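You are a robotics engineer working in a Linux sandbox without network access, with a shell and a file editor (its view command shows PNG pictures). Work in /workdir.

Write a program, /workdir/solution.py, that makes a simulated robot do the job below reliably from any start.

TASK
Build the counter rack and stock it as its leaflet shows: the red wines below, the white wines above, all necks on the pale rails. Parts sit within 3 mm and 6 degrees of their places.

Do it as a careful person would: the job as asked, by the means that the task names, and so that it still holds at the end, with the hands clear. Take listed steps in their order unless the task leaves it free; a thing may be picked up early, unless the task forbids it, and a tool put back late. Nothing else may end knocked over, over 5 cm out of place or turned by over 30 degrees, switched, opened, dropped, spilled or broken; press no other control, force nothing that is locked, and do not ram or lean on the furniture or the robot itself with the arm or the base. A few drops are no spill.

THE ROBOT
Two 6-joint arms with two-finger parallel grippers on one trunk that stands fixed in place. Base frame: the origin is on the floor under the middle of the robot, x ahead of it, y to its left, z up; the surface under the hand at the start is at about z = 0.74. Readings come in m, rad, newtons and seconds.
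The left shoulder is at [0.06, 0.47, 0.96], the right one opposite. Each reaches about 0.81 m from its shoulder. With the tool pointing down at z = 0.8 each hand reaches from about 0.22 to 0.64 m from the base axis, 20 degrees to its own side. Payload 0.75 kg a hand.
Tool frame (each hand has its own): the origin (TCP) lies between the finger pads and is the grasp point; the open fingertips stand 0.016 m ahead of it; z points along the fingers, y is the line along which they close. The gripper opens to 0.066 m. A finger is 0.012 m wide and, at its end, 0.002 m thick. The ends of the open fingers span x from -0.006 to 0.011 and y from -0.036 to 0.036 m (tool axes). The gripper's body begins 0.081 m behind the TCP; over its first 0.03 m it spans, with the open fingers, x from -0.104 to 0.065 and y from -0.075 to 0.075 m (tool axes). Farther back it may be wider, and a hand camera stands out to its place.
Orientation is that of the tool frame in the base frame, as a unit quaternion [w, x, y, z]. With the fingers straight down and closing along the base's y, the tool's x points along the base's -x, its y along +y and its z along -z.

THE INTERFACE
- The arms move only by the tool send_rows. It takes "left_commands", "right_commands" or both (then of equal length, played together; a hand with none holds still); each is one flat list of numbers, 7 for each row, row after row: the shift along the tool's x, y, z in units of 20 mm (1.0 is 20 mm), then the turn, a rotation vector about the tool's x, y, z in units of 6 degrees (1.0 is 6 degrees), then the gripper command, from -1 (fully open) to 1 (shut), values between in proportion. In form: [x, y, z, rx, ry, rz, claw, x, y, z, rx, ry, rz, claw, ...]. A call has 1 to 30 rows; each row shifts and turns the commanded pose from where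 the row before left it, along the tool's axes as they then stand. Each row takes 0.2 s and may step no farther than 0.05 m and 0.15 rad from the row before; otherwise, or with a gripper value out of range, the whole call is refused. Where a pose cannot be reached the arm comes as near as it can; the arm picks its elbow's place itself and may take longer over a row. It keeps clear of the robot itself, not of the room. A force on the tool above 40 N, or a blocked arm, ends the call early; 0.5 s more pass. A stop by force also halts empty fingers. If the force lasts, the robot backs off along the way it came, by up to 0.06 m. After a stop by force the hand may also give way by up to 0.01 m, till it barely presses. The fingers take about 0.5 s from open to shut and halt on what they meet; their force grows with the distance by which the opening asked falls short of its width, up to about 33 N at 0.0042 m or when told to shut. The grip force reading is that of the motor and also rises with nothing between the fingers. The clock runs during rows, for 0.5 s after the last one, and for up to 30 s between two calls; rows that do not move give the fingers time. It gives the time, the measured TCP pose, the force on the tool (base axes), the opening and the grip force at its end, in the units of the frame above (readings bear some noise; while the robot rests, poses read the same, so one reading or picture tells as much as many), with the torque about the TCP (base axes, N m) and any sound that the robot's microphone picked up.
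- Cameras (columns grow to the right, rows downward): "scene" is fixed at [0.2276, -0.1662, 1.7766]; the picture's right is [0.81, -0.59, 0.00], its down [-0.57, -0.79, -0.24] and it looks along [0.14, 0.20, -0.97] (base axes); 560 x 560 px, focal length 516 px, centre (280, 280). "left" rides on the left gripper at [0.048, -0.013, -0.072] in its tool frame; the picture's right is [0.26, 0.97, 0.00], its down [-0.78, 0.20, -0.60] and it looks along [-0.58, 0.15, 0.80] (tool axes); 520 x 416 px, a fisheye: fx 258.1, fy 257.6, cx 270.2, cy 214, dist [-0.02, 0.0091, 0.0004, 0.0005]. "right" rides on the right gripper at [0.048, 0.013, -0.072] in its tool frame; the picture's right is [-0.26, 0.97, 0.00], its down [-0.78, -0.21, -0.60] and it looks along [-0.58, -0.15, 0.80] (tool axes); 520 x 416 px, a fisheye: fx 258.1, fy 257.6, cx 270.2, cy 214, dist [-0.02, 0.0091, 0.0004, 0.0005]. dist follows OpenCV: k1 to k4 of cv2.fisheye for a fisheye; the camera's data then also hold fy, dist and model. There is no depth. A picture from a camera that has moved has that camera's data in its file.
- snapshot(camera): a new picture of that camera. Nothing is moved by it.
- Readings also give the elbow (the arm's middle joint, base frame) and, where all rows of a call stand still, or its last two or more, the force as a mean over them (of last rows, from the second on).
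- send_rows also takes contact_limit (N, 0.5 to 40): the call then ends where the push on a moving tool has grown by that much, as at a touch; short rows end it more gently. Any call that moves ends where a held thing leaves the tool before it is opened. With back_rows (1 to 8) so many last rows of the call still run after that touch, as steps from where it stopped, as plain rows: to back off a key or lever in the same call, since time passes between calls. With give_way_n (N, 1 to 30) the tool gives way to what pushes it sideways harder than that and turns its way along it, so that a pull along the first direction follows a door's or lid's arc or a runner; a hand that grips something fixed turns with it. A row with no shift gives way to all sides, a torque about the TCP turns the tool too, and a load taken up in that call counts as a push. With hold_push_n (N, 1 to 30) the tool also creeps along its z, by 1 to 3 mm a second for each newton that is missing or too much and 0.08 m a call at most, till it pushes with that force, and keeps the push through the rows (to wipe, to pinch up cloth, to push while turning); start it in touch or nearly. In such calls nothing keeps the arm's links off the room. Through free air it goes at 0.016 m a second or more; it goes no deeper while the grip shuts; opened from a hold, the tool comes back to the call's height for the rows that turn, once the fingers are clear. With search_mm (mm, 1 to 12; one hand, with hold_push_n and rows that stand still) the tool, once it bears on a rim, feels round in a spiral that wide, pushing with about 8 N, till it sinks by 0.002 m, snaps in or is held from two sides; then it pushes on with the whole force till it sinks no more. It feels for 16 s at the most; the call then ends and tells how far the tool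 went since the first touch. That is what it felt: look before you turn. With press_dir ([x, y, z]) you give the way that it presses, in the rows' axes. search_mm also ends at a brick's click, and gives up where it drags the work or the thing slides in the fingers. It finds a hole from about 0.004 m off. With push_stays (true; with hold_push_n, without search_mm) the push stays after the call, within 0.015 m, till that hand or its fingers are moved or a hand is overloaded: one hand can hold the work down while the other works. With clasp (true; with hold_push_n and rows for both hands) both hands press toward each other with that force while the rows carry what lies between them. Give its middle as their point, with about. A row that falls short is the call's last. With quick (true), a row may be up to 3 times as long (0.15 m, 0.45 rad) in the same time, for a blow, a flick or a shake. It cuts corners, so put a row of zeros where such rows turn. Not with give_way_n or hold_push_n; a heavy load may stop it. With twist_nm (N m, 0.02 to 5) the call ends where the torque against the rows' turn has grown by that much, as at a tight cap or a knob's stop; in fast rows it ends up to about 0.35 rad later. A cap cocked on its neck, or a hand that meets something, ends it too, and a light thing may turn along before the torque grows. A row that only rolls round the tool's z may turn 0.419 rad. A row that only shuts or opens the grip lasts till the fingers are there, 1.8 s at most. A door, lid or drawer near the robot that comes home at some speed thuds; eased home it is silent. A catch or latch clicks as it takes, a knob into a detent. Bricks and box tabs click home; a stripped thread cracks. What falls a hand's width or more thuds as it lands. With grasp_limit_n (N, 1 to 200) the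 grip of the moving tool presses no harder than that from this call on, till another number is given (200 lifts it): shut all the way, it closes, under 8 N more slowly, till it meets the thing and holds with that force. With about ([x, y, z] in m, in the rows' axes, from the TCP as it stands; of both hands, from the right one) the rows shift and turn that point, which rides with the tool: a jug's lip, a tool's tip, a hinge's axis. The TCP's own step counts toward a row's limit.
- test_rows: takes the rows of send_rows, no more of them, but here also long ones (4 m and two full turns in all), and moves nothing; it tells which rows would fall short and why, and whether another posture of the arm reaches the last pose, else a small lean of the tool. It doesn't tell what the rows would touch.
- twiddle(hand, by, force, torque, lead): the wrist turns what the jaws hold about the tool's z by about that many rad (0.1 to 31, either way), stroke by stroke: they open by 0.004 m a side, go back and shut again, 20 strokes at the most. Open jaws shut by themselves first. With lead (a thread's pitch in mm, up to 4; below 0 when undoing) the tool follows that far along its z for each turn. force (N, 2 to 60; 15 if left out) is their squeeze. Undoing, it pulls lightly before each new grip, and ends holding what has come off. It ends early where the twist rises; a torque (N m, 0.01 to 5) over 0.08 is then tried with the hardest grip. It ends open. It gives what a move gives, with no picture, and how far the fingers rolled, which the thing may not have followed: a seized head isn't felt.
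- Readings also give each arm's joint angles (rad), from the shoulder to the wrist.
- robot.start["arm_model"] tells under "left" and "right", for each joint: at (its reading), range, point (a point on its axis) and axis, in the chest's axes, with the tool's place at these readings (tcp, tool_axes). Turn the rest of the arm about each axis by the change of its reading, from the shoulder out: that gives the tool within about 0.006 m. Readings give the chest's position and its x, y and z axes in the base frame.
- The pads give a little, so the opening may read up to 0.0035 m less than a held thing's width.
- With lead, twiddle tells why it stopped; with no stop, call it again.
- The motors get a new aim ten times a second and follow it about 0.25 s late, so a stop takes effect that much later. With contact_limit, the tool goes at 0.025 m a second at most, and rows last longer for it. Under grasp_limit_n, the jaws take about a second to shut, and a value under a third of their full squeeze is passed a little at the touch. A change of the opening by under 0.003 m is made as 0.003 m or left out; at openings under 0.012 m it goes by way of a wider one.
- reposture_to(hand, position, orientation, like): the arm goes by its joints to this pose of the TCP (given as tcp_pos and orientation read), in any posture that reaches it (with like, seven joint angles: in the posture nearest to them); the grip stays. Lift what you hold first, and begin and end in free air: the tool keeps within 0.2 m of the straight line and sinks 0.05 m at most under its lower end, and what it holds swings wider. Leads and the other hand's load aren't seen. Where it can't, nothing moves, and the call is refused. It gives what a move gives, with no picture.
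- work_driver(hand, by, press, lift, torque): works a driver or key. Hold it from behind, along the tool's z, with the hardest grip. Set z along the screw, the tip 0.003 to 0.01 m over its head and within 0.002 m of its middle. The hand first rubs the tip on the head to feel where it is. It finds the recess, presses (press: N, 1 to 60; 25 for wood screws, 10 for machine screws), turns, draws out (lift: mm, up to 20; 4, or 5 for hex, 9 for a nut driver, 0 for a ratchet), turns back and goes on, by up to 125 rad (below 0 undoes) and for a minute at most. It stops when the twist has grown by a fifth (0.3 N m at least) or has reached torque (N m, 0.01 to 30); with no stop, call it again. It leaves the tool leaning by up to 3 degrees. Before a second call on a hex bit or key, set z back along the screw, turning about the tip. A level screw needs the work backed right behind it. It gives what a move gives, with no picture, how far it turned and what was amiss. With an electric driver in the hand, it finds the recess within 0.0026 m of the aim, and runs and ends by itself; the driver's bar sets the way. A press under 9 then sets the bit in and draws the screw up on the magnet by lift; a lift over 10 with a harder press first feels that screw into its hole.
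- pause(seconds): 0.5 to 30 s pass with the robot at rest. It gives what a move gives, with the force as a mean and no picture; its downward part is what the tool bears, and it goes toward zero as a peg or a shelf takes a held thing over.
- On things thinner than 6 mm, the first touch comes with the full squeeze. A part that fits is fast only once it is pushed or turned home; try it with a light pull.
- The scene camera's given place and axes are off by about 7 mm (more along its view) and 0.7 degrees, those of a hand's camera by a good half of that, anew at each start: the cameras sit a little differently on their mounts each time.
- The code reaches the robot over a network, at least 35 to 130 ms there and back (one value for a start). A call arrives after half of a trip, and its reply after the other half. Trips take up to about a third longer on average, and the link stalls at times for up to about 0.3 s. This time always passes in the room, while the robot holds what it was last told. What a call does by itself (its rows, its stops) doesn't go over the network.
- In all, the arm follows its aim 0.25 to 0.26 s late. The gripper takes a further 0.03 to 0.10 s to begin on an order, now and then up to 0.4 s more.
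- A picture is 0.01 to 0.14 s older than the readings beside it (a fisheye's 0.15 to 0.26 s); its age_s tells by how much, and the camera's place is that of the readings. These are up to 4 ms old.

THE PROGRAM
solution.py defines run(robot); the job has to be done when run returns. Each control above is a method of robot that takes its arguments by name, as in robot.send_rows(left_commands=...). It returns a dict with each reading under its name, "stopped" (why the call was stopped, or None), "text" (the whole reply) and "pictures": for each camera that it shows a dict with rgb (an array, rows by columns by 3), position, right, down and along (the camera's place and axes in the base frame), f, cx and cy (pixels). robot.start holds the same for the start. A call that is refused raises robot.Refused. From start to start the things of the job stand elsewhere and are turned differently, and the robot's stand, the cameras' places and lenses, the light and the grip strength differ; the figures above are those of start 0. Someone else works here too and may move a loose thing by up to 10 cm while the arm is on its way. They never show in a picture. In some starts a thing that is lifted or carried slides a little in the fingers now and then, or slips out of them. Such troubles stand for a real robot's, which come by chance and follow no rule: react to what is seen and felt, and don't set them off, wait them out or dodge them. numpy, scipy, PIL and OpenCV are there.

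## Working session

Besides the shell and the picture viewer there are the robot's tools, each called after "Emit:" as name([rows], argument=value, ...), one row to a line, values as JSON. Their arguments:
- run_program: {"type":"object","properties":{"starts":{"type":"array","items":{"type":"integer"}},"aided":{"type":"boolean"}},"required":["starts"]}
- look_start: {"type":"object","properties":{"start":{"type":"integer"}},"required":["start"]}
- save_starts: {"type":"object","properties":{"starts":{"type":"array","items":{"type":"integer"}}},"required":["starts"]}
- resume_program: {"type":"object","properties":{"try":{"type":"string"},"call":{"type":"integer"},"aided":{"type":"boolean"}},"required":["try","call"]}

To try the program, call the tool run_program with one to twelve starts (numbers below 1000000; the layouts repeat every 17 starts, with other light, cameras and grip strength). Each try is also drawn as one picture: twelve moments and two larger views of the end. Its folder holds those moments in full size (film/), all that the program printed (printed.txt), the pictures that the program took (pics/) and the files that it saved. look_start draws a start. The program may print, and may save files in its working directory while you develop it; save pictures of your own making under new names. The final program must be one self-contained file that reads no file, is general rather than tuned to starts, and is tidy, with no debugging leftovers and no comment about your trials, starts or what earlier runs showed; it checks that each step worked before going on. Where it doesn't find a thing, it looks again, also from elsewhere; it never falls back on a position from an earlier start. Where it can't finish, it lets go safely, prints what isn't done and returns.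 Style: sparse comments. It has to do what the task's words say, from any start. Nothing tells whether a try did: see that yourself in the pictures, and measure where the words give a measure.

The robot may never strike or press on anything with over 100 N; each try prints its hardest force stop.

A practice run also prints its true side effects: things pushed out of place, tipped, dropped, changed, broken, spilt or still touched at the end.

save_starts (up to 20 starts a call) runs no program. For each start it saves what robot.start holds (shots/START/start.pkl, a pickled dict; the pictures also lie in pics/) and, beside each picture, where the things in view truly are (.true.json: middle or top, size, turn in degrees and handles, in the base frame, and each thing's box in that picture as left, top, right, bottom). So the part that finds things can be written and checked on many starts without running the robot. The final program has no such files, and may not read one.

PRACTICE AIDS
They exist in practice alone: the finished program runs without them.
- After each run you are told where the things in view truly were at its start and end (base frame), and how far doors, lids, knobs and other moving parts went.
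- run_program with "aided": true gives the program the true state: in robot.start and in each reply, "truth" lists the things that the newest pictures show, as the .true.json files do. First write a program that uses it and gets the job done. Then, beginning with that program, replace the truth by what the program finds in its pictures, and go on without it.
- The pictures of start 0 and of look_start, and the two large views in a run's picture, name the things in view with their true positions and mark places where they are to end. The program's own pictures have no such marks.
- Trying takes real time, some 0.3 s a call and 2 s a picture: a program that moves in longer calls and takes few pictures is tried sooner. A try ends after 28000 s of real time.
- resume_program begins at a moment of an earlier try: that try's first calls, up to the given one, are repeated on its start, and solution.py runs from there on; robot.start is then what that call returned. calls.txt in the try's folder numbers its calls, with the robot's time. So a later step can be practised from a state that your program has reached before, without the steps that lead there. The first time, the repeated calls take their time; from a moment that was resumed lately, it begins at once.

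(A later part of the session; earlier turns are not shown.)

```bash
cd /workdir/dev && cat src/50_cell.py src/40_arm.py
```

```text
# ---------------------------------------------------------------- what stands where

KIT = ["red", "red", "white", "white", "pale", "dark"] + ["post"] * 4
# Where a hand looks from: x and y (to its own side) from the board's middle, its turn and its tilt.
STATIONS = ((-0.1, 0.1, -40, -5), (0.06, 0.12, -30, 20), (0.08, 0.32, 0, 15), (-0.05, 0.33, -15, -10))
YAWS = np.arange(-45, 45, 3) * DEG


def clearance(P, things):
    """How far each point is from the parts, and from the board, the table and the robot's platform."""
    below = np.minimum(P[..., 2] - TABLE_Z, np.maximum(P[..., 0] - PLATFORM[0], P[..., 2] - PLATFORM[1]))
    around = np.ones(P.shape[:-1])
    for thing in things:
        near = (np.abs(local(thing.T, P)) < thing.shape.half + 40 * MM).all(-1)
        if near.any():
            gaps = below if thing.kind == "board" else around
            gaps[near] = np.minimum(gaps[near], thing.distance(P[near]) - 5 * MM * (thing.kind in ("leaflet", "hand")))
    return around, below


def levelled(thing):
    """Its turn as it would rest on a flat top."""
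    R = thing.T[:3, :3]
    if isinstance(thing.shape, Turned) and abs(R[2, 2]) < 0.7:
        return rz(np.arctan2(R[1, 2], R[0, 2])) @ LYING
    k = np.abs(R[2]).argmax()
    return swing(R[:, k] * np.sign(R[2, k]), EZ) @ R


class Cell:
    """The robot's picture of the work place. Its frame is tied to the work board."""

    def __init__(self, robot):
        self.robot = robot
        self.arms = [Arm(robot, "left"), Arm(robot, "right")]
        self.board = self.base = self.leaflet = self.scene_pose = None
        self.parts, self.shunned = [], []
        self.surveys = 0

    def things(self, but=None):
        return [thing for thing in [self.board, self.base, self.leaflet] + self.parts if thing and thing is not but]

    def other(self, arm):
        return self.arms[arm is self.arms[0]]

    def other_hand(self, arm):
        other = self.other(arm)
        return Thing("hand", other.rough_pose(other.q), Hand(other.width))

    def snapshot(self, camera):
        return View(self.robot.snapshot(camera=camera)["pictures"][camera])

    def without_arms(self, view):
        for arm in self.arms:
            for P in arm.limbs(arm.q):
                view.cover(view.usable, P, 4)
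        return view

    @staticmethod
    def without_fingers(view, arm):
        for side in (1, -1):
            view.cover(view.usable, apply(view.T @ inv(arm.mount), (FINGER_POINTS + arm.width / 2 * EY) * (1, side, 1)), 3)
        return view

    def park(self, arm):
        turn = rz(0.8 * arm.side)
        q = arm.chain.solve(frame(arm.chain.shoulder + turn @ (0.27, 0, 0.08), turn @ DOWN))
        if np.abs(arm.q - q).max() > 0.1:
            if self.parts:
                self.route(arm, arm.pose_at(q))
            else:
                arm.sweep([q])

    def route(self, arm, goal):
        """Takes the hand to the pose by the lowest clear way."""
        start, last = arm.T, arm.joints_for(goal)
        things = self.things(arm.held) + [self.other_hand(arm)]
        P = hand_points(max(arm.width, arm.opening))[::2]
        if arm.held:
            P = np.vstack([P, apply(arm.hold, arm.held.shape.skin[::3])])
        options = []
        for height in min(start[2, 3], goal[2, 3]) + np.arange(0, 0.28, 0.025):
            stations = [arm.joints_for(arm.within_reach(shifted(T, (height - T[2, 3]) * EZ)))
                        for T in (start, goal) if height > T[2, 3] + 5 * MM] + [last]
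            path = np.vstack([np.linspace(a, b, int(np.abs(b - a).max() / 0.04) + 2) for a, b in zip([arm.q] + stations, stations)])
            points = apply(np.array([arm.rough_pose(q) for q in path]), P)
            gaps = np.minimum(*clearance(points, things)).min(1)
            wanted = np.min([gaps[end] - 2 * MM + 0.3 * norm(points - points[end]).max(1) for end in (0, -1)], 0)
            options.append(((gaps - np.minimum(wanted, 25 * MM)).min(), stations))
            if options[-1][0] >= 0:
                break
        spare, stations = max(options, key=lambda option: option[0])
        if spare < -15 * MM:
            raise Trouble("no clear way for the %s arm" % arm.name)
        arm.sweep(stations)

    def slack_of(self, thing):
        if thing is self.base:
            return spread((0.5, 0.5, 0.1), (0.02, 0.02, 0.2))
        if thing is self.leaflet:
            return spread((2, 2, 1), (0.1, 0.4, 0.5))
        return spread((0.5, 0.5, 0.2), 0.2) if thing.seat else rest_spread(thing, self.board, 1.2)

    def tidy(self, thing):
        """Corrects a measured pose by what bears the thing: its seat or a flat top."""
        if thing.seat:
            T = self.base.T @ thing.seat.pose
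            thing.T = shifted(T, local(T, thing.p)[2] * T[:3, 2] * (thing.kind in BOTTLES))
        elif thing is not self.leaflet:
            T = frame(thing.p, levelled(thing))
            P = apply(T, thing.shape.skin)
            floor = ground(self.board, P[P[:, 2] < P[:, 2].min() + 3 * MM])
            T = shifted(T, (floor.max() - P[:, 2].min()) * EZ)
            change = norm(T[:3, 3] - thing.p) + thing.shape.half.max() * angle(thing.axis, Thing(thing.kind, T).axis)
            if np.ptp(floor) == 0 and change < 3.5 * MM and (thing.kind not in RAILS or norm(twist(T, thing.T)[3:]) < 6 * DEG):
                thing.T = T

    def register(self, arm, view, q, travel, focus=None, doubt=None):
        """Fits a hand's picture to the things, and learns from it where they and the tool are.

        The thing in focus, standing or held, may be off by the spread doubt.
        Gives each thing's share of matched edges and their number.
        """
        T, C = arm.calibration.predict(q, arm.load, travel)
        pivot, standing, screens = T[:3, 3], self.things(arm.held), [self.other_hand(arm)]
        trials = []
        for seed, widen in enumerate((1.0, 1.5, 2.5, 4.0)):
            copies = {thing: Thing(thing.kind, thing.T) for thing in standing}
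            fingers = Thing("fingers", T, Fingers(arm.width))
            riding = [(fingers, np.zeros((6, 6)))]
            if arm.held:
                held = Thing(arm.held.kind, T @ arm.hold)
                S = doubt if focus is arm.held else spread((0.6, 0.2, 0.6), (0.4, 0.8, 0.4), T[:3, :3])
                riding.append((held, levered(S * widen ** 1.7, held.p - apply(T, PAD))))
            riders = [thing for thing, _ in riding]
            view.T, S = T @ arm.mount, 1.4 * widen * root(C)
            for scale in (1, 0.3) if norm(S[:3]).max() > 8 * MM else (1,):
                back = -hunt([view], list(copies.values()), riders + screens, scale * S, pivot, seed)
                for thing in riders + [view]:
                    thing.T = twisted(thing.T, back, pivot)
            loose = [(copies[thing], doubt * widen if thing is focus else self.slack_of(thing)) for thing in standing[1:]]
            for thing, S_thing in [pair for pair in loose if pair[0] is copies.get(focus)] + riding[1:]:
                others = [other for other in riders + screens + list(copies.values()) if other is not thing]
                thing.T = twisted(thing.T, hunt([view], [thing], others, S_thing, thing.p, seed))
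            marks, covariances = fit([view], [copies[self.board]], loose, riding, screens, S, pivot, reaches=(5, 3, 2))
            if arm.held:
                copies[arm.held] = held
            marks = {thing: marks[copy] for thing, copy in copies.items()}
            shares, counts = np.array([marks[thing] for thing in standing]).T
            grades = [shares @ counts / (counts.sum() + 10)] + [marks[thing][0] for thing in {focus, arm.held} if thing]
            trials.append((sum(grades) - 0.04 * seed, marks, copies, view.T, covariances[0]))
            if min(grades) > 0.46:
                break
        _, marks, copies, view.T, C = max(trials, key=lambda trial: trial[0])
        shares, counts = np.array([marks[thing] for thing in standing]).T
        if shares @ counts < 0.22 * (counts.sum() + 30):
            return None
        tool = view.T @ inv(arm.mount)
        arm.calibration.add(q, arm.load, travel, tool, C)
        for thing, copy in copies.items():
            if marks[thing][0] > 0.3:
                thing.T = copy.T
                if thing is arm.held:
                    arm.hold = inv(tool) @ copy.T
        for thing in standing[1:]:
            self.tidy(thing)
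        return marks

    def look(self, arm, focus=None, doubt=None):
        """Makes sure that the thing in focus and the held one are where they are thought to be."""
        marks = self.register(arm, self.snapshot(arm.name), arm.q, arm.travel, focus, doubt)
        if marks is None:
            raise Trouble("the %s hand's picture does not match the work place" % arm.name)
        for thing in (focus, arm.held):
            if thing and marks[thing][0] < 0.3:
                raise Trouble("the %s part is not where it should be" % thing.kind)
        return marks

    def find_board(self):
        pictures = self.robot.start["pictures"]
        views = [self.without_arms(View(pictures["scene"]))]
        views += [self.without_fingers(View(pictures[arm.name]), arm) for arm in self.arms]
        for arm in self.arms:
            self.park(arm)
        views += [self.without_arms(self.snapshot("scene"))] * 2
        places = grid(np.arange(0.28, 0.66, 0.015), np.arange(-0.35, 0.355, 0.015), [BOARD_Z])
        T = find_sheet(views, felt_tone, BOARD_HALF, frames(places, [rz(a) for a in YAWS]), 0.5)
        near = frames(grid(*[np.arange(-48, 49, 4) * MM] * 2, [0]), [rz(a) for a in np.arange(-6, 7) * DEG])
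        seen = find_sheet([views[0], views[-1]], felt_tone, BOARD_HALF, T @ near)
        self.board = Thing("board", frame((T[:3, 3] + seen[:3, 3]) / 2, seen[:3, :3]))
        self.base = Thing("base", self.board.T @ frame(BASE_X * EX))
        self.scene_pose = self.board.T @ inv(seen) @ views[0].T

    def overview(self):
        """The scene camera's picture, if it can be matched to the board."""
        view = self.without_arms(self.snapshot("scene"))
        fixed, pivot = [self.board, self.base], self.board.p
        S = spread((8, 8, 15), (0.7, 0.7, 2))
        options = []
        for seed in range(4):
            view.T = self.scene_pose
            view.T = twisted(view.T, -hunt([view], fixed, self.parts, S * (0.2, 1, 1, 2)[seed], pivot, seed), pivot)
            marks, _ = fit([view], fixed, blockers=self.parts, camera=S, pivot=pivot)
            options.append((sum(share * min(count / 60, 1) for share, count in marks.values()), view.T))
        grade, view.T = max(options, key=lambda option: option[0])
        if grade < 0.8:
            return []
        self.scene_pose = view.T
        return [view]

    def tour(self, arm):
        """The hand's pictures of its side of the board; each survey looks from other places."""
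        rng = np.random.default_rng(self.surveys)
        shots = []
        for station in STATIONS:
            x, y, turn, tilt = station + min(self.surveys, 1) * rng.uniform(-1, 1, 4) * (0.04, 0.04, 25, 6)
            T = arm.within_reach(frame(self.board.p + (x, arm.side * y, 0.23), rz(arm.side * turn * DEG) @ ry(-tilt * DEG) @ DOWN))
            if self.parts:
                self.route(arm, T)
            else:
                arm.sweep([arm.joints_for(T)])
            shots.append((self.snapshot(arm.name), arm.q, arm.travel))
        if not arm.calibration.records:
            arm.mount = find_mount([view for view, _, _ in shots], arm.mount, arm.width)
        views = []
        for shot in shots + shots:
            if shot[0] not in views and self.register(arm, *shot):
                views.append(shot[0])
        self.park(arm)
        return [self.without_fingers(view, arm) for view in views]

    def survey(self):
        """Measures every known part anew and searches for the missing ones."""
        for arm in self.arms:
            self.park(arm)
        views = [view for arm in self.arms for view in self.tour(arm)]
        self.surveys += 1
        if not views:
            raise Trouble("the work board with the rack's base is not in sight")
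        views = self.overview() + views
        if not self.leaflet:
            places = grid(np.arange(0.55, 0.95, 0.01), np.arange(-0.35, 0.355, 0.015), [TABLE_Z + LEAFLET_HALF[0] * np.sin(LEAFLET_LEAN)])
            self.leaflet = Thing("leaflet", find_sheet(views, paper_tone, LEAFLET_HALF, frames(places, [rz(a) @ ry(-LEAFLET_LEAN) for a in YAWS[5:-4]])))
            S = spread((8, 8, 2), (0.1, 0.5, 2))
            self.leaflet.T = twisted(self.leaflet.T, hunt(views, [self.leaflet], [], S, self.leaflet.p))
            fit(views, [], [(self.leaflet, S)])
        marks, _ = fit(views, self.things()[:3], [(part, rest_spread(part, self.board, 1.5)) for part in self.parts])
        self.parts = [part for part in self.parts if marks[part][0] > 0.35
                      or part.seat and (marks[part][0] > 0.15 or marks[part][1] < 40)]
        missing = list(KIT)
        for part in self.parts:
            missing.remove(part.kind)
        self.parts += Search(views, self.board, self.things()[1:]).find(missing)

# ---------------------------------------------------------------- the arms

UPPER_ARM, FOREARM, TOOL = np.array([0.0595, 0, 0.3]), 0.3, 0.1998
LOW = np.array([-3.05, -1.81, 0.24, -3.05, -1.83, -3.05])
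HIGH = np.array([3.05, 1.22, 3.1, 3.05, 2.19, 3.05])
DOWN = np.diag([-1.0, 1.0, -1.0])
OFFSET_SPREAD = np.array([0.03, 0.015, 0.02, 0.055, 0.025, 0.085])
SHIFT_SPREAD = np.array([16, 16, 5]) * MM


class Trouble(Exception):
    """A step did not work."""


class Chain:
    """An arm's nominal kinematics. Angles are signed alike for both arms."""

    def __init__(self, shoulder):
        self.shoulder = shoulder

    def links(self, q):
        turret = rz(q[0])
        upper = turret @ ry(q[1])
        fore = upper @ ry(q[2])
        rolled = fore @ rz(q[3])
        R = rolled @ ry(q[4]) @ rz(q[5])
        elbow = self.shoulder + upper @ UPPER_ARM
        wrist = elbow + FOREARM * fore[:, 2]
        axes = np.array([EZ, turret[:, 1], turret[:, 1], fore[:, 2], rolled[:, 1], R[:, 2]])
        return frame(wrist + TOOL * R[:, 2], R), axes, np.array([self.shoulder, self.shoulder, elbow, wrist, wrist, wrist])

    def pose(self, q):
        return self.links(q)[0]

    def jacobian(self, q):
        T, axes, points = self.links(q)
        return np.c_[np.cross(axes, T[:3, 3] - points), axes].T

    def solve(self, T):
        """Joint angles for one pose or many, elbow up; the arm points at what is out of reach."""
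        w = T[..., :3, 3] - TOOL * T[..., :3, 2] - self.shoulder
        upper, crook = norm(UPPER_ARM), np.arctan2(UPPER_ARM[0], UPPER_ARM[2])
        bend = np.arccos(np.clip((norm(w) ** 2 - upper ** 2 - FOREARM ** 2) / (2 * upper * FOREARM), -1, 1))
        waist = np.arctan2(w[..., 1], w[..., 0])
        lean = (np.arctan2(norm(w[..., :2]), w[..., 2]) - crook
                - np.arctan2(FOREARM * np.sin(bend), upper + FOREARM * np.cos(bend)))
        fore = Rotation.from_euler("ZY", np.stack([waist, lean + bend + crook], -1).reshape(-1, 2)).as_matrix()
        M = fore.reshape(*waist.shape, 3, 3).swapaxes(-1, -2) @ T[..., :3, :3]
        return np.stack([waist, lean, bend + crook, np.arctan2(M[..., 1, 2], M[..., 0, 2]),
                         np.arccos(np.clip(M[..., 2, 2], -1, 1)), np.arctan2(M[..., 2, 1], -M[..., 2, 0])], -1)


def wrapped(a):
    return (a + np.pi) % (2 * np.pi) - np.pi


class Calibration:
    """Learns from the hand's pictures where the tool truly is at given joint readings.

    Joint offsets, sag and the placing of the arm are linear terms; a smooth field over the postures
    and the play of the last moves take up the rest.
    """

    def __init__(self, chain):
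        self.chain = chain
        self.offsets, self.shift = np.zeros(6), np.zeros(3)
        self.records = []
        self.rest = np.zeros(6)

    def terms(self, q, load):
        q = q + self.offsets
        T, J = self.chain.pose(q), self.chain.jacobian(q)
        sag = J[2] * [0, 0.02, 0.05, 0.05, 0.06, 0]
        return T, J, np.c_[J * OFFSET_SPREAD, np.eye(6, 3) * SHIFT_SPREAD, J * sag, J * sag * 0.6 * load,
                           spread(0.7, 0.3, T[:3, :3])]

    def kernel(self, a, b):
        """Covariance of the pose errors of two lists of (readings, travel so far, jacobian, terms)."""
        (qa, ta, Ja, Fa), (qb, tb, Jb, Fb) = ([np.array(part) for part in zip(*side)] for side in (a, b))
        near = np.exp(-0.5 * (((qa[:, None] - qb) / [0.5, 0.4, 0.6, 0.8, 0.6, 1.5]) ** 2).sum(-1))
        recent = np.exp(-np.abs(ta[:, None] - tb) / 0.25)
        Ja, Jb = (J.reshape(-1, 6) * [1, 1, 1.3, 2.2, 2, 2.2] for J in (Ja, Jb))
        return (Fa.reshape(len(Ja), -1) @ Fb.reshape(len(Jb), -1).T
                + Ja @ Jb.T * np.kron(0.003 ** 2 * near + 0.0014 ** 2 * recent, np.ones((6, 6))))

    def add(self, q, load, travel, T, C):
        self.records.append((q, load, travel, T, 4 * C + spread(0.2, 0.06) ** 2))
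        if len(self.records) > 36:
            postures = np.array([record[0] for record in self.records])
            del self.records[(norm(np.diff(postures, axis=0))[:-3] + 0.002 * np.arange(33)).argmin()]
        for again in (True, False) if len(self.records) > 4 else (True, True, False):
            self.known, misses = [], []
            for q, load, travel, T, _ in self.records:
                nominal, J, F = self.terms(q, load)
                self.known.append((q, travel, J, F))
                misses.append(twist(nominal, T) + J @ self.offsets)
            K = self.kernel(self.known, self.known)
            for i, record in enumerate(self.records):
                K[6 * i:6 * i + 6, 6 * i:6 * i + 6] += record[4]
            self.inverse = np.linalg.inv(K)
            self.weights = self.inverse @ np.concatenate(misses)
            if again:
                learnt = np.vstack([F for *_, F in self.known]).T @ self.weights
                self.offsets, self.shift = OFFSET_SPREAD * learnt[:6], SHIFT_SPREAD * learnt[6:9]
        self.rest = self.records[-1][4] @ self.weights[-6:]

    def predict(self, q, load, travel):
        """The tool's pose and its covariance."""
        nominal, J, F = self.terms(q, load)
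        here = [(q, travel, J, F)]
        C = self.kernel(here, here)
        if not self.records:
            return nominal, C
        k = self.kernel(here, self.known)
        rest = self.rest * np.exp(-abs(travel - self.records[-1][2]) / 0.4)
        return twisted(nominal, k @ self.weights - J @ self.offsets + rest), C - k @ self.inverse @ k.T


class Drive:
    """Learns how far the soft joints stay from their commands.

    The terms, six each: the unknown start of the commanded pose, a steady offset, the arm's weight,
    a load's weight, friction, and a passing rest.
    """

    def __init__(self, chain):
        self.chain = chain
        self.x = np.r_[np.zeros(12), np.array([0, 42, 5, 20, 20, 0, 0, 16, 12, 20, 20, 0]) * 1e-3, np.ones(6), np.zeros(6)]
        self.P = np.diag(np.r_[np.zeros(6), 1, 4, 5, 2, 3, 1, 0, 10, 12, 20, 20, 0, 0, 6, 8, 15, 15, 0, [200] * 6, [3] * 6] * 1e-3) ** 2
        self.origin = None

    def restart(self, q, shift_mm, turn_deg):
        self.origin = self.chain.pose(q)[:3, 3]
        self.x[:6] = self.P[:6] = self.P[:, :6] = 0
        self.P[:6, :6] = spread(shift_mm, turn_deg) ** 2

    def terms(self, q, way, load):
        J = self.chain.jacobian(q)
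        start = np.linalg.solve(J.T @ J + 1e-4 * np.eye(6), J.T @ levered(np.eye(6), self.chain.pose(q)[:3, 3] - self.origin))
        friction = np.array([2.5, 3 + 22 * abs(J[2, 1]) + load, 7 + load, 3.5, 4, 3.2]) * 1e-3
        return np.hstack([start] + [np.diag(d) for d in (np.ones(6), -J[2], -J[2] * load, -way * friction, np.ones(6))])

    def trail(self, q, way, load):
        """Reading less command for joints that have come this way (1 or -1), or rest in between."""
        return self.terms(q, way, load) @ self.x

    def learn(self, q, way, load, trail, sliding, travel):
        keep = np.r_[np.ones(30), [np.exp(-travel / 0.5 - 0.03)] * 6]
        self.x, self.P = keep * self.x, self.P * np.outer(keep, keep) + np.diag(1 - keep ** 2) * 0.003 ** 2
        H = self.terms(q, way, load)[sliding]
        miss = trail[sliding] - H @ self.x
        S = H @ self.P @ H.T + np.eye(len(H)) * (0.003 + 0.003 * min(travel, 1)) ** 2
        gain = np.linalg.solve(S + np.diag(np.maximum(miss ** 2 / 9 - np.diag(S), 0)), H @ self.P).T
        self.x, self.P = self.x + gain @ miss, self.P - gain @ H @ self.P


class Arm:
    def __init__(self, robot, name):
        self.robot, self.name = robot, name
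        self.side = 1 if name == "left" else -1
        start = robot.start
        chest = frame(start["chest position"], np.array(start["chest axes"]).T)
        self.chain = Chain(apply(chest, start["arm_model"][name]["point"][1]))
        self.calibration = Calibration(self.chain)
        self.q, self.travel = None, 0.0
        self.read(start)
        self.drive = Drive(self.chain)
        self.drive.restart(self.q, 3, 0.5)
        self.aim = self.q - self.drive.trail(self.q, 0, 0)
        self.opening = self.width
        self.held = self.hold = self.grasp = None
        w, x, y, z = start[name + "_orientation"]
        tool = frame(start[name + "_tcp_pos"], Rotation.from_quat([x, y, z, w]).as_matrix())
        self.mount = inv(tool) @ View(start["pictures"][name]).T

    def read(self, reply):
        q = np.array(reply[self.name + "_joint angles"])[[0, 1, 3, 4, 5, 6]] * [-self.side, 1, 1, -self.side, 1, -self.side]
        if self.q is not None:
            self.travel += norm(q - self.q)
        self.q, self.width = q, reply[self.name + "_grip_width"]

    @property
    def load(self):
        return float(self.held is not None and self.held.kind in BOTTLES)

    @property
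    def emptied(self):
        return self.held is not None and self.width < 0.4 * self.grasp

    def pose_at(self, q):
        return self.calibration.predict(q, self.load, self.travel + norm(q - self.q))[0]

    @property
    def T(self):
        return self.pose_at(self.q)

    def rough_pose(self, q):
        return shifted(self.chain.pose(q + self.calibration.offsets), self.calibration.shift)

    def rough_joints(self, T):
        return wrapped(self.chain.solve(frame(-self.calibration.shift) @ T) - self.calibration.offsets)

    def joints_for(self, T):
        q = self.rough_joints(T)
        for _ in range(3):
            J = self.chain.jacobian(q + self.calibration.offsets)
            q = q + np.linalg.solve(J.T @ J + 1e-5 * np.eye(6), J.T @ twist(self.pose_at(q), T))
        return q

    def strain(self, T, load):
        """How awkward the poses are for the arm; infinite if out of reach.

        With a load on a nearly straight arm, the joints' friction alone reads as an overload.
        """
        q = self.rough_joints(T)
        room = np.stack([(HIGH[1] - 0.02 - q[..., 1]) / 0.06, (q[..., 2] - 0.55 - 0.35 * load) / 0.14, (2.6 - q[..., 2]) / 0.15,
                         (q[..., 4] - 0.2) / 0.15, (2.1 - q[..., 4]) / 0.1, (2.0 - np.abs(q[..., 3])) / 0.3,
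                         (2.9 - np.abs(q[..., 5])) / 0.1, (1.7 - np.abs(q[..., 0])) / 0.1], -1)
        cost = 2 * np.exp(-np.maximum(room, 0)).sum(-1) + 0.1 * q[..., 3] ** 2 + 0.03 * q[..., 5] ** 2
        return np.where(room.min(-1) > 0, cost, np.inf)

    def within_reach(self, T):
        """The pose, drawn toward the shoulder as far as need be."""
        inward = unit((self.chain.shoulder - T[:3, 3] + TOOL * T[:3, 2]) * (1, 1, 0))
        options = np.array([shifted(T, d * inward) for d in np.arange(0, 0.3, 0.01)])
        return options[(self.strain(options, self.load) + 0.15 * np.arange(30)).argmin()]

    def limbs(self, q):
        """Clouds of points whose hulls hold the turret, the upper arm, the forearm and the hand."""
        T, _, joints = self.chain.links(q + self.calibration.offsets)
        ball = 55 * MM * unit(grid(*[[-1.0, 0, 1]] * 3))
        ends = (joints[0] - 0.12 * EZ, joints[0], joints[2], joints[3])
        clouds = [np.vstack([a + ball, b + ball]) for a, b in zip(ends, ends[1:])] + [apply(T, hand_points(self.width))]
        return [P + self.calibration.shift for P in clouds]

    def send(self, aims):
        """Plays commanded joint angles, one row for each."""
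        rows = []
        T = self.chain.pose(self.aim)
        claw = float(np.clip(1 - 2 * self.opening / FULL_WIDTH, -1, 1))
        for aim in aims:
            goal = self.chain.pose(aim)
            d = twist(T, goal)
            count = int(max(norm(d[:3]) / 0.048, norm(d[3:]) / 0.145)) + 1
            for _ in range(count):
                R = T[:3, :3]
                rows += [*(R.T @ d[:3] / count / 0.02), *(R.T @ d[3:] / count / (6 * DEG)), claw]
                T = twisted(T, d / count)
        for i in range(0, len(rows), 210):
            reply = self.robot.send_rows(**{self.name + "_commands": [float(v) for v in rows[i:i + 210]]})
            self.read(reply)
            if reply["stopped"]:
                self.aim = self.q.copy()
                self.drive.restart(self.q, 6, 1.2)
                raise Trouble("the %s arm was stopped: %s" % (self.name, reply["stopped"]))
        self.aim = np.array(aims[-1])
        if self.emptied:
            raise Trouble("the %s part has slipped out" % self.held.kind)

    def follow(self, path, rest=1, free=True):
        """Takes the joints along the path of readings, leading each by its friction."""
        middle, forward = (self.drive.trail(self.q, way, self.load) for way in (0, 1))
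        way = np.clip((self.q - self.aim - middle) / (forward - middle), -1, 1)
        anchor, before, aims = self.q.copy(), self.q.copy(), []
        for q in path:
            going = np.abs(q - anchor) > 0.0012
            way = np.where(going, np.sign(q - anchor), 0.7 * way)
            anchor[going] = q[going]
            aims.append(np.clip(q - self.drive.trail(q, way, self.load), LOW, HIGH))
        self.send(aims + aims[-1:] * rest)
        if free:
            sliding = (np.abs(way) == 1) | (np.abs(self.q - path[-1]) > 0.004)
            way = np.where(np.abs(way) == 1, way, np.sign(self.q - before))
            self.drive.learn(self.q, way, self.load, self.q - self.aim, sliding, norm(self.q - before))

    def glide(self, T, step=8 * MM, **options):
        """A straight, slow move of the tool."""
        start, goal = self.T, self.joints_for(T)
        d = twist(start, T)
        count = int(max(norm(d[:3]) / step, norm(d[3:]) / (6 * step))) + 1
        shares = np.arange(1, count + 1) / count
        ends = wrapped(self.q - self.rough_joints(start)), wrapped(goal - self.rough_joints(T))
        path = [self.rough_joints(between(start, T, s)) + (1 - s) * ends[0] + s * ends[1] for s in shares]
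        if np.abs(np.diff([self.q] + path, axis=0)).max() > 0.6:
            raise Trouble("no straight way for the %s arm" % self.name)
        self.follow(path, **options)

    def sweep(self, stations):
        """A move in joint space through the stations, eased at both ends and slow where it carries at a stretch."""
        path = np.vstack([np.linspace(a, b, 12) for a, b in zip([self.q] + stations, stations)])
        places = np.array([self.chain.pose(q)[:3, 3] for q in path])
        lengths = np.maximum(norm(np.diff(places, axis=0)) / 0.035, np.abs(np.diff(path, axis=0)).max(1) / 0.1) + 1e-6
        if self.held:
            lengths *= 1 + 4 * np.clip((0.9 + 0.3 * self.load - path[1:, 2]) / 0.2, 0, 1)
        marks = np.r_[0, np.cumsum(lengths)]
        count = int(marks[-1]) + 3
        pace = np.minimum(np.minimum(np.arange(1, count + 1), np.arange(count, 0, -1)), 2.5)
        self.follow(np.array([np.interp(np.cumsum(pace) / pace.sum() * marks[-1], marks, column) for column in path.T]).T, rest=2)

    def settle(self, T, points, tolerance, tries=4):
        """Nudges the tool till its points are where the pose T has them. The last bit falls to the wrist."""
        points = np.atleast_2d(points)
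        for attempt in range(tries + 1):
            now = self.T
            miss = (apply(T, points) - apply(now, points)) / tolerance
            if norm(miss).max() < 1 or attempt == tries:
                return norm(miss).max()
            J = self.chain.jacobian(self.q + self.calibration.offsets)
            A = np.vstack([(J[:3] + np.cross(J[3:].T, P - now[:3, 3]).T) / np.reshape(tolerance, (-1, 1))
                           for P in apply(now, points)] + [J[3:] / (1.5 * DEG)])
            b = np.r_[miss.ravel(), twist(now, T)[3:] / (1.5 * DEG)]
            options = []
            for big in itertools.product((False, True), repeat=3):
                use = np.r_[big, True, True, True]
                dq = np.zeros(6)
                dq[use] = np.linalg.solve(A[:, use].T @ A[:, use] + 100 * np.eye(use.sum()), A[:, use].T @ b)
                options.append((((A @ dq - b) ** 2).sum() + ((A[:, use] * 0.0022) ** 2).sum(), dq))
            self.follow([self.q + min(options, key=lambda option: option[0])[1]])

    def grip(self, opening):
        self.opening = opening
        self.send([self.aim] * 3)
```

```bash
cd /workdir/dev && cat src/60_plan.py src/10_geom.py src/20_shapes.py
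```

```text
# ---------------------------------------------------------------- choosing how to take and set down

HOVER = 55 * MM
BOTTLE_BALANCE = -18 * MM


class Grips:
    """Ways to hold a part: the tool's frames in the part's frame, with their widths and costs."""

    def __init__(self, rows):
        self.frames, self.widths, self.costs = (np.array(column) for column in zip(*rows))


def pinch(point, closing, approach, depth):
    """The tool's frame with the point between the pads, by the depth ahead of the TCP."""
    x = np.cross(closing, approach)
    return frame(point - depth * approach - PAD_X * x, np.c_[x, closing, approach])


def post_grips():
    for tilt, z in itertools.product(range(-90, 91, 6), (5, 17)):
        blind = np.exp(-((tilt - 31) / 14) ** 2)
        yield (pinch(z * MM * EZ, EY, ry(tilt * DEG) @ -EZ, (12 if abs(tilt) > 40 else 8) * MM), 2 * POST_R,
               min(((tilt + 12) / 40) ** 2, 3) + blind + (z > 5))


def bottle_grips():
    for tilt, roll, side in itertools.product(range(-48, 49, 6), range(-36, 37, 4), (1, -1)):
        R = rz(roll * DEG) @ ry(tilt * DEG)
        yield (pinch(BOTTLE_BALANCE * EZ, R @ EY * side, R @ EX, (4 if abs(roll) < 22 else 7.5) * MM), 2 * BOTTLE_R,
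               (tilt / 35) ** 2 + (roll / 20) ** 2)


def rail_grips():
    for face, y, tilt, side in itertools.product(range(4), (0, -74, 74, -90, 90), range(-54, 55, 9), (1, -1)):
        R = ry(face * np.pi / 2) @ rx(tilt * DEG)
        yield (pinch(y * MM * EY + 2 * MM * ry(face * np.pi / 2) @ EZ, R @ EX * side, R @ -EZ, 9 * MM),
               2 * RAIL_HALF[2 * (face % 2)], (tilt / 35) ** 2 + (y / 60) ** 2)


GRIPS = {"post": Grips(post_grips())}
GRIPS.update(dict.fromkeys(BOTTLES, Grips(bottle_grips())))
GRIPS.update(dict.fromkeys(RAILS, Grips(rail_grips())))
HULL = hand_points(0.04)[cv2.convexHull(hand_points(0.04)[:, [0, 2]].astype(np.float32), returnPoints=False)[:, 0]]


def opening_for(width):
    return min(width + 13 * MM, FULL_WIDTH - 2 * MM)


def way_out(T):
    """The direction nearest to straight up in which open fingers leave a part."""
    return unit(EZ - T[2, 1] * T[:3, 1])


def alike(kind, purpose):
    """Turns of a part that serve as well to take, seat, lay down or hand over, with their costs."""
    if kind == "post":
        return [(rz(a * DEG) @ rx(end), 0) for a in range(0, 360, 8) for end in (0, np.pi)]
    if kind in BOTTLES:
        return [(rz(a * DEG), 7 * (abs(a) > 5) + abs(a) / 4) for a in ((0,) if purpose == "take" else range(-28, 29, 4))]
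    if purpose in ("take", "lay"):
        return [(ry(a * DEG), (a / 12) ** 2) for a in range(-28, 29, 7)]
    return [(np.eye(3), 0)] + [(rz(np.pi), 0)] * (purpose == "seat")


class Stance:
    """A part in one place, and what it costs each arm to have its hand on it there."""

    def __init__(self, cell, part, T, purpose, grips=None, things=None):
        self.part, self.T = part, T
        self.grips = grips or GRIPS[part.kind]
        self.things = things or cell.things(part)
        turns, costs = zip(*alike(part.kind, purpose))
        self.variants = T @ frames([np.zeros(3)], turns)
        if purpose == "lay":
            self.variants[:, 2, 3] += (part.shape.skin @ T[2, :3]).min() - (part.shape.skin @ self.variants[:, 2, :3].T).min(0)
        self.tools = self.variants[:, None] @ self.grips.frames
        heights = self.tools[..., 2, :3] @ HULL.T + self.tools[..., 2, 3:]
        fair = (self.tools[..., 2, 2] < -0.35) & (heights.min(-1) > TABLE_Z)
        extra = np.array(costs)[:, None] + sum(4 * np.exp(-(((self.tools - failed) * (2, 2, 2, 15)) ** 2).sum((2, 3)))
                                               for failed in cell.shunned)
        self.checked = np.zeros(fair.shape, bool)
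        self.costs = {}
        for arm in cell.arms:
            self.costs[arm] = np.full(fair.shape, np.inf)
            if fair.any():
                self.costs[arm][fair] = arm.strain(self.tools[fair], part.kind in BOTTLES)
            self.costs[arm] += extra

    def check(self, k, n):
        """Adds the cost of coming close to other things."""
        T = self.tools[k, n]
        P = apply(T, hand_points(opening_for(self.grips.widths[n])))
        body = np.arange(len(P)) >= 2 * len(FINGER_POINTS)
        around, below = clearance(P + np.array([0, 0.4, 0.8])[:, None, None] * HOVER * way_out(T), self.things)
        own = Thing(self.part.kind, self.T).distance(P[body])
        room = np.array([(around[:, ~body].min() - 2.5 * MM) / 0.004, (below[:, ~body].min() + 1 * MM) / 0.0035,
                         (min(around[:, body].min(), below[:, body].min(), own.min()) - 6 * MM) / 0.008])
        self.checked[k, n] = True
        for costs in self.costs.values():
            costs[k, n] += 3 * np.exp(-room).sum() if room.min() > 0 else np.inf


def best_grip(arm, stances):
    """The cheapest grip that serves the arm in all the stances: its cost, its number and the variant in each."""
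    for _ in range(900):
        total = stances[0].grips.costs + sum(stance.costs[arm].min(0) for stance in stances)
        n = total.argmin()
        variants = [stance.costs[arm][:, n].argmin() for stance in stances]
        unchecked = [(stance, k) for stance, k in zip(stances, variants) if not stance.checked[k, n]]
        if total[n] == np.inf or not unchecked:
            return total[n], n, variants
        unchecked[0][0].check(unchecked[0][1], n)
    return np.inf, n, variants


class Move:
    """The best way for one of the arms to hold a part through all the stances."""

    def __init__(self, arms, *stances):
        (self.cost, n, variants), self.arm = min(((best_grip(arm, stances), arm) for arm in arms), key=lambda option: option[0][0])
        first, last = stances[0], stances[-1]
        self.part, self.grip, self.width = first.part, first.grips.frames[n], first.grips.widths[n]
        self.approach = inv(first.T) @ first.tools[variants[0], n]
        self.stop, self.end = last.T, last.variants[variants[-1]]


def free_places(cell, part, things, aloft, count):
    """Poses clear of the things: on the board or in its holders, or else aloft between the arms."""
    rng = np.random.default_rng(cell.surveys)
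    R = LYING if part.kind not in RAILS else np.eye(3) if abs(part.axis[2]) > 0.7 else levelled(part)
    poses = [cell.board.T @ frame(at + PIN_END * EZ) for at in BLOCKS if part.kind == "post"]
    poses = [T for T in poses if clearance(apply(T, part.shape.skin), things)[0].min() > 20 * MM]
    for x, y, z, yaw, roll in rng.uniform(-1, 1, (3000, 5)):
        T = frame(cell.board.p + BOARD_HALF * (x, y, 0) - (part.shape.skin @ R[2]).min() * EZ, rz(np.pi * yaw) @ R)
        if aloft:
            T = frame((0.36 + 0.08 * x, 0.12 * y, 0.92 + 0.04 * z), rz(np.pi * yaw) @ ry(np.pi * roll / 2))
        P = apply(T, part.shape.skin[::3])
        around, below = clearance(P + 2 * MM * EZ, things)
        on_board = (np.abs(local(cell.board.T, P)[:, :2]) < BOARD_HALF[:2] - 5 * MM).all()
        if around.min() > 22 * MM and below.min() > 1.5 * MM and (aloft or on_board):
            poses.append(T)
            if len(poses) >= count:
                break
    return poses
"""Builds the counter rack and stocks it: red wines, posts, upper rails, white wines."""
import itertools

import cv2
import numpy as np
from scipy.spatial.transform import Rotation

MM = 0.001
DEG = np.pi / 180
EX, EY, EZ = np.eye(3)


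# ---------------------------------------------------------------- geometry

def rx(a):
    c, s = np.cos(a), np.sin(a)
    return np.array([[1, 0, 0], [0, c, -s], [0, s, c]])


def ry(a):
    c, s = np.cos(a), np.sin(a)
    return np.array([[c, 0, s], [0, 1, 0], [-s, 0, c]])


def rz(a):
    c, s = np.cos(a), np.sin(a)
    return np.array([[c, -s, 0], [s, c, 0], [0, 0, 1]])


def rot(vector):
    return cv2.Rodrigues(np.array(vector, float))[0]


def rotvec(R):
    return Rotation.from_matrix(R).as_rotvec()


def norm(v):
    return np.linalg.norm(v, axis=-1)


def unit(v):
    return v / (norm(v)[..., None] + 1e-12)


def angle(a, b):
    return np.arccos(np.clip(unit(a) @ unit(b), -1, 1))


def swing(a, b):
    """The least turn that takes direction a to direction b."""
    return rot(unit(np.cross(a, b)) * angle(a, b))


def frame(p=(0, 0, 0), R=np.eye(3)):
    T = np.eye(4)
    T[:3, :3], T[:3, 3] = R, p
    return T


def frames(places, turns):
    """Every turn at every place."""
    T = np.tile(np.eye(4), (len(turns), len(places), 1, 1))
    T[..., :3, 3], T[..., :3, :3] = places, np.array(turns)[:, None]
    return T.reshape(-1, 4, 4)


def grid(*axes):
    return np.stack(np.meshgrid(*axes), -1).reshape(-1, len(axes))


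def inv(T):
    return frame(-T[:3, :3].T @ T[:3, 3], T[:3, :3].T)


def apply(T, P):
    """Points of the frame T (or of each of several frames) in the room."""
    return np.asarray(P, float) @ T[..., :3, :3].swapaxes(-1, -2) + (T[:3, 3] if T.ndim == 2 else T[..., None, :3, 3])


def local(T, P):
    return (np.asarray(P, float) - T[:3, 3]) @ T[:3, :3]


def shifted(T, step):
    return frame(T[:3, 3] + step, T[:3, :3])


def twisted(T, d, pivot=None):
    """T shifted by d[:3] and turned by d[3:] about the pivot (its own origin if none)."""
    pivot = T[:3, 3] if pivot is None else pivot
    R = rot(d[3:])
    return frame(pivot + R @ (T[:3, 3] - pivot) + d[:3], R @ T[:3, :3])


def twist(A, B):
    """The shift and turn that take frame A to frame B."""
    return np.r_[B[:3, 3] - A[:3, 3], rotvec(B[:3, :3] @ A[:3, :3].T)]


def between(A, B, share):
    return twisted(A, twist(A, B) * share)


def spread(shift_mm, turn_deg, R=np.eye(3)):
    """Square root of a pose covariance, given along the axes R."""
    S = np.zeros((6, 6))
    S[:3, :3] = R * (np.ones(3) * shift_mm * MM)
    S[3:, 3:] = R * (np.ones(3) * turn_deg * DEG)
    return S


def levered(S, lever):
    """The spread of a pose that lies by the lever away from where S holds."""
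    return np.r_[S[:3] + np.cross(S[3:].T, lever).T, S[3:]]


def root(C):
    values, vectors = np.linalg.eigh(C)
    return vectors * np.sqrt(np.maximum(values, 0))


# ---------------------------------------------------------------- the parts

RAIL_HALF = np.array([11, 104, 14]) * MM
RAIL_X = 57.5 * MM
HOLE_Y, HOLE_R = 89 * MM, 5.65 * MM
NOTCH_Y = 36 * MM
PALE_NOTCH, DARK_NOTCH = (14.7 * MM, 19.7 * MM), (26.6 * MM, 20 * MM)  # radius, height of the centre
PLATE_HALF = np.array([75, 103.4, 6]) * MM
POST_R, POST_HALF = 8.9 * MM, 22.5 * MM
PIN_R, PIN_END = 4.95 * MM, 35.5 * MM
BOTTLE_R, BOTTLE_HALF, CAP_R, CAP_Z = 25.7 * MM, 93.6 * MM, 13.6 * MM, 52.4 * MM
GLASS = np.array([(-91, 25.7), (12, 25.7), (16, 25.35), (20, 24.5), (24, 22.85), (28, 20.7), (32, 17.8), (36, 15.35),
                  (40, 13.9), (44, 13.4), (52.4, 12.8)]) * MM  # height and radius
BOARD_HALF = np.array([164.5, 384.8, 4.7]) * MM
BLOCK_HALF = np.array([12.8, 12.8, 5.9]) * MM
LEAFLET_HALF, LEAFLET_LEAN = np.array([153, 210, 1]) * MM, 60 * DEG
TABLE_Z, BOARD_Z, BASE_X = 0.74, 0.75, -40 * MM
RAILS, BOTTLES = ("pale", "dark"), ("white", "red")
PLATFORM = (0.2, 0.835)  # front and top of the robot's own stand
BLOCKS = grid([-90, -10], [-160, 160], [0]) * MM
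CRADLES = grid([-44], [-333, -245, 245, 333], [0]) * MM
CHOCK_HALF, CHOCK_AT = np.array([35, 3.2, 2.5]) * MM, np.array([38.5, 19, 2.5]) * MM


def box_distance(P, half):
    q = np.abs(P) - half
    return norm(np.maximum(q, 0)) + np.minimum(q.max(-1), 0)


def rod_distance(P, radius, half):
    a, b = np.hypot(P[..., 0], P[..., 1]) - radius, np.abs(P[..., 2]) - half
    return np.hypot(np.maximum(a, 0), np.maximum(b, 0)) + np.minimum(np.maximum(a, b), 0)


def polyline(corners, step=3 * MM, dark=None):
    """Edge samples as rows of: point, step along the edge, direction to the darker side."""
    rows = []
    corners = np.asarray(corners, float)
    for a, b in zip(corners, corners[1:]):
        n = max(1, round(norm(b - a) / step + 0.017))
        P = a + (np.arange(n)[:, None] + 0.5) / n * (b - a)
        rows.append(np.c_[P, np.tile((b - a) / n, (n, 1)), np.tile(np.zeros(3) if dark is None else dark, (n, 1))])
    return np.vstack(rows)


def ring(centre, radius, n=24, hole=False):
    a = (np.arange(n) + 0.5) * 2 * np.pi / n
    out = np.c_[np.cos(a), np.sin(a), 0 * a]
    return np.c_[centre + radius * out, np.cross(EZ, out) * 2 * np.pi * radius / n, -out * hole]


def rectangle(half, z, step=3 * MM):
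    return polyline([(x * half[0], y * half[1], z) for x, y in ((1, 1), (1, -1), (-1, -1), (-1, 1), (1, 1))], step)


def moved(edges, step):
    return edges + np.r_[step, np.zeros(6)]


class Shape:
    half = None
    lines = np.zeros((0, 9))

    @property
    def skin(self):
        return self.lines[::2, :3]

    def distance(self, P):
        return box_distance(P, self.half)

    def edges(self, eye):
        return self.lines


class Box(Shape):
    def __init__(self, half, step=3 * MM, hole=False):
        self.half = np.asarray(half, float)
        self.lines = np.vstack([rectangle(half, half[2], step), rectangle(half, -half[2], step)]
                               + [ring(half[2] * EZ, HOLE_R, hole=True)] * hole)


class Rail(Shape):
    """Long along y, notches up."""

    def __init__(self, notch):
        self.half, self.notch = RAIL_HALF, notch
        (w, l, h), (r, zc) = RAIL_HALF, notch
        a = np.linspace(-1, 1, 13) * np.arccos((zc - h) / r)
        arcs = [(y + r * np.sin(t), zc - r * np.cos(t)) for y in (-NOTCH_Y, NOTCH_Y) for t in a]
        outline = [(-l, -h), (-l, h)] + arcs + [(l, h), (l, -h), (-l, -h)]
        across = [(y, z) for y, z in outline[:-1] if abs(z) > h - 1e-6]
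        self.lines = np.vstack([polyline([(x, y, z) for y, z in outline]) for x in (-w, w)]
                               + [polyline([(-w, y, z), (w, y, z)]) for y, z in across]
                               + [ring((0, y, z), HOLE_R, hole=True) for y in (-HOLE_Y, HOLE_Y) for z in (-h, h)])

    def distance(self, P):
        notch = self.notch[0] - np.hypot(np.abs(P[..., 1]) - NOTCH_Y, P[..., 2] - self.notch[1])
        return np.maximum(box_distance(P, self.half), notch)


class Turned(Shape):
    """A body of revolution about z, given by stretches of (z, radius)."""

    def __init__(self, stretches, rings):
        self.side = np.vstack([polyline([(r, 0, z) for z, r in s], 2.5 * MM) for s in stretches])
        self.lines = np.vstack([ring(z * EZ, r, n) for z, r, n in rings])

    @property
    def skin(self):
        return np.vstack([self.lines[:, :3]] + [self.side[::3, :3] @ rz(a) for a in np.arange(12) * np.pi / 6])

    def edges(self, eye):
        r, z, dr, dz = self.side[:, [0, 2, 3, 5]].T
        cos = (r - dr / dz * (z - eye[2])) / (np.hypot(eye[0], eye[1]) + 1e-9)
        rows = [self.lines]
        for sign in (1, -1):
            a = np.arctan2(eye[1], eye[0]) + sign * np.arccos(np.clip(cos, -1, 1))
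            c, s = np.cos(a), np.sin(a)
            step = np.c_[dr * c, dr * s, dz] * np.where(np.abs(cos) < 1, 1, 1e-3)[:, None]
            rows.append(np.c_[r * c, r * s, z, step, np.zeros((len(r), 3))])
        return np.vstack(rows)


class Post(Turned):
    def __init__(self):
        self.half = np.array([POST_R, POST_R, PIN_END])
        chamfer = 1 * MM
        super().__init__([[(-POST_HALF, POST_R), (POST_HALF, POST_R)]]
                         + [[(s * POST_HALF, PIN_R), (s * (PIN_END - chamfer), PIN_R)] for s in (-1, 1)],
                         [(s * POST_HALF, POST_R, 28) for s in (-1, 1)]
                         + [(s * PIN_END, PIN_R - chamfer, 16) for s in (-1, 1)])

    def distance(self, P):
        return np.minimum(rod_distance(P, POST_R, POST_HALF), rod_distance(P, PIN_R, PIN_END))


class Bottle(Turned):
    """Neck toward +z."""

    def __init__(self):
        self.half = np.array([BOTTLE_R, BOTTLE_R, BOTTLE_HALF])
        super().__init__([GLASS, [(CAP_Z, CAP_R), (BOTTLE_HALF - 1 * MM, CAP_R)]],
                         [(CAP_Z, CAP_R, 36), (BOTTLE_HALF, CAP_R - 0.8 * MM, 36), (*GLASS[0], 48),
                          (-BOTTLE_HALF, BOTTLE_R - 2.5 * MM, 48)])

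    def distance(self, P):
        return rod_distance(P, np.interp(P[..., 2], *GLASS.T), BOTTLE_HALF)


class Group(Shape):
    def __init__(self, members):
        self.members = [(shape, np.array(at, float)) for shape, at in members]
        self.half = np.max([np.abs(at) + shape.half for shape, at in self.members], 0)
        self.lines = np.vstack([moved(shape.lines, at) for shape, at in self.members])

    def distance(self, P):
        d = self.members[0][0].distance(P - self.members[0][1])
        for shape, at in self.members[1:]:
            near = np.abs(P[..., 1] - at[1]) - shape.half[1] < d
            d[near] = np.minimum(d[near], shape.distance(P[near] - at))
        return d


class Board(Group):
    """Origin in the middle of its top."""

    def __init__(self):
        block, chock = Box(BLOCK_HALF, hole=True), Box(CHOCK_HALF, 6 * MM)
        super().__init__([(Box(BOARD_HALF, 6 * MM), -BOARD_HALF[2] * EZ)]
                         + [(block, at + BLOCK_HALF[2] * EZ) for at in BLOCKS]
                         + [(chock, at + CHOCK_AT * (1, side, 1)) for at in CRADLES for side in (-1, 1)])


class Base(Group):
    """Origin in the middle of its underside, the dark rail toward +x."""

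    def __init__(self):
        z = 2 * PLATE_HALF[2] + RAIL_HALF[2]
        super().__init__([(Box(PLATE_HALF), PLATE_HALF[2] * EZ),
                          (Rail(PALE_NOTCH), (-RAIL_X, 0, z)), (Rail(DARK_NOTCH), (RAIL_X, 0, z))])
        self.lines = self.lines[self.distance(self.lines[:, :3] + 0.5 * MM * EZ) > -0.3 * MM]


SHAPES = {"board": Board(), "base": Base(), "post": Post(), "pale": Rail(PALE_NOTCH), "dark": Rail(DARK_NOTCH),
          "red": Bottle(), "white": Bottle(), "leaflet": Box(LEAFLET_HALF, 8 * MM)}


class Thing:
    def __init__(self, kind, T, shape=None):
        self.kind, self.T = kind, T
        self.shape = shape or SHAPES[kind]
        self.seat = None

    @property
    def p(self):
        return self.T[:3, 3]

    def distance(self, P):
        return self.shape.distance(local(self.T, P))

    @property
    def axis(self):
        return self.T[:3, self.shape.half.argmax()]

    def spine(self, share):
        """Points along that share of its length."""
        return self.p + np.outer(np.linspace(-share, share, 9), self.axis * self.shape.half.max())

    def edges(self, eye):
        rows = self.shape.edges(local(self.T, eye))
        return moved((rows.reshape(-1, 3, 3) @ self.T[:3, :3].T).reshape(-1, 9), self.p)

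    def hides(self, P, eye):
        """Which of the points it hides from the eye."""
        A = local(self.T, P)
        D = local(self.T, eye) - A
        length = norm(D)
        D = D / length[:, None] + 1e-9
        a, b = (-self.shape.half - A) / D, (self.shape.half - A) / D
        enter = np.maximum(np.minimum(a, b).max(1), 0)
        leave = np.minimum(np.maximum(a, b).min(1), length)
        hidden = leave > enter + 0.3 * MM
        if hidden.any():
            share = np.array([0.01, 0.04, 0.1, 0.18, 0.28, 0.39, 0.5, 0.61, 0.72, 0.83, 0.94])
            t = enter[hidden, None] + (leave - enter)[hidden, None] * share
            hidden[hidden] = self.shape.distance(A[hidden, None] + t[..., None] * D[hidden, None]).min(1) < -0.15 * MM
        return hidden


# ---------------------------------------------------------------- the hand

TIP_Z, PAD_X = 15.75 * MM, 3.5 * MM
PAD = np.array([PAD_X, 0, 8 * MM])
FULL_WIDTH = 66 * MM
# Cuts through a finger: z, x from and to, y from and to (counted from the pad's end).
FINGER = np.array([[-78, -22, 22, 7, 28], [-52, -26, 26, 6.8, 27], [-38, -20.4, 27, 5.5, 25], [-29, -17, 18, 4.6, 22],
                   [-12, -10.9, 14.4, 2.8, 14.5], [15.75, -0.75, 8.8, 0.1, 2.3]]).T * MM


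def box_points(low, high, step):
    P = grid(*[np.linspace(a, b, int(np.ceil((b - a) / step)) + 1) for a, b in zip(low, high)])
    return P[(np.isclose(P, low) | np.isclose(P, high)).any(1)]


class FingerOutline(Shape):
    """The edges of the dark fingers that the hand's camera sees, in the tool's frame."""

    def __init__(self, width):
        self.half = np.zeros(3)
        lines = (([(8.95, 2.65, 15), (14.38, 14.51, -12)], -EX), ([(-1.01, 0.1, 15), (-21.02, 5.68, -40)], EX),
                 ([(7.95, 0.12, 15.75), (0, 0.12, 15.75)], -EZ))
        self.lines = np.vstack([polyline((np.array(ends) * MM + width / 2 * EY) * (1, side, 1), 1.5 * MM, dark)
                                for ends, dark in lines for side in (1, -1)])


class Fingers(Shape):
    """Both fingers, a little swollen, as they block the view."""

    def __init__(self, width):
        self.width = width
        self.half = np.array([29 * MM, width / 2 + 30 * MM, 80 * MM])

    def distance(self, P):
        x, y, z = P[..., 0], np.abs(P[..., 1]) - self.width / 2, P[..., 2]
        x0, x1, y0, y1 = (np.interp(z, FINGER[0], row) for row in FINGER[1:])
        return np.max([x0 - x, x - x1, y0 - y, y - y1, z - TIP_Z], 0) - 1.1 * MM


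def finger_points():
    cuts = []
    for z in TIP_Z - np.array([0, 4, 9, 15, 22, 30, 38, 46, 54, 62, 71, 81, 91]) * MM:
        x0, x1, y0, y1 = (np.interp(z, FINGER[0], row) for row in FINGER[1:])
        P = np.array(list(itertools.product(np.linspace(x0, x1, 5), np.linspace(y0, y1, 3), [z])))
        cuts.append(np.delete(P, [4, 7, 10], 0))
    return np.vstack(cuts)


FINGER_POINTS = finger_points()
BODY = np.array([((-22, -76, -110), (22, 76, -76)), ((-32, -30, -135), (36, 30, -79)), ((36, -26, -95), (67, 26, -67)),
                 ((-112, -26, -140), (-50, 26, -92)), ((-36, -36, -235), (36, 36, -135))]) * MM
BODY_POINTS = np.vstack([box_points(*box, step * MM) for box, step in zip(BODY, (13, 17, 11, 16, 24))])


class Hand(Fingers):
    """A whole hand, as it stands in the way of the other one."""

    def __init__(self, width):
        super().__init__(width)
        self.half = np.abs(BODY).max((0, 1))

    def distance(self, P):
        return np.min([super().distance(P)] + [box_distance(P - (low + high) / 2, (high - low) / 2) for low, high in BODY], 0)


def hand_points(width):
    finger = FINGER_POINTS + width / 2 * EY
    return np.vstack([finger, finger * (1, -1, 1), BODY_POINTS])
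```

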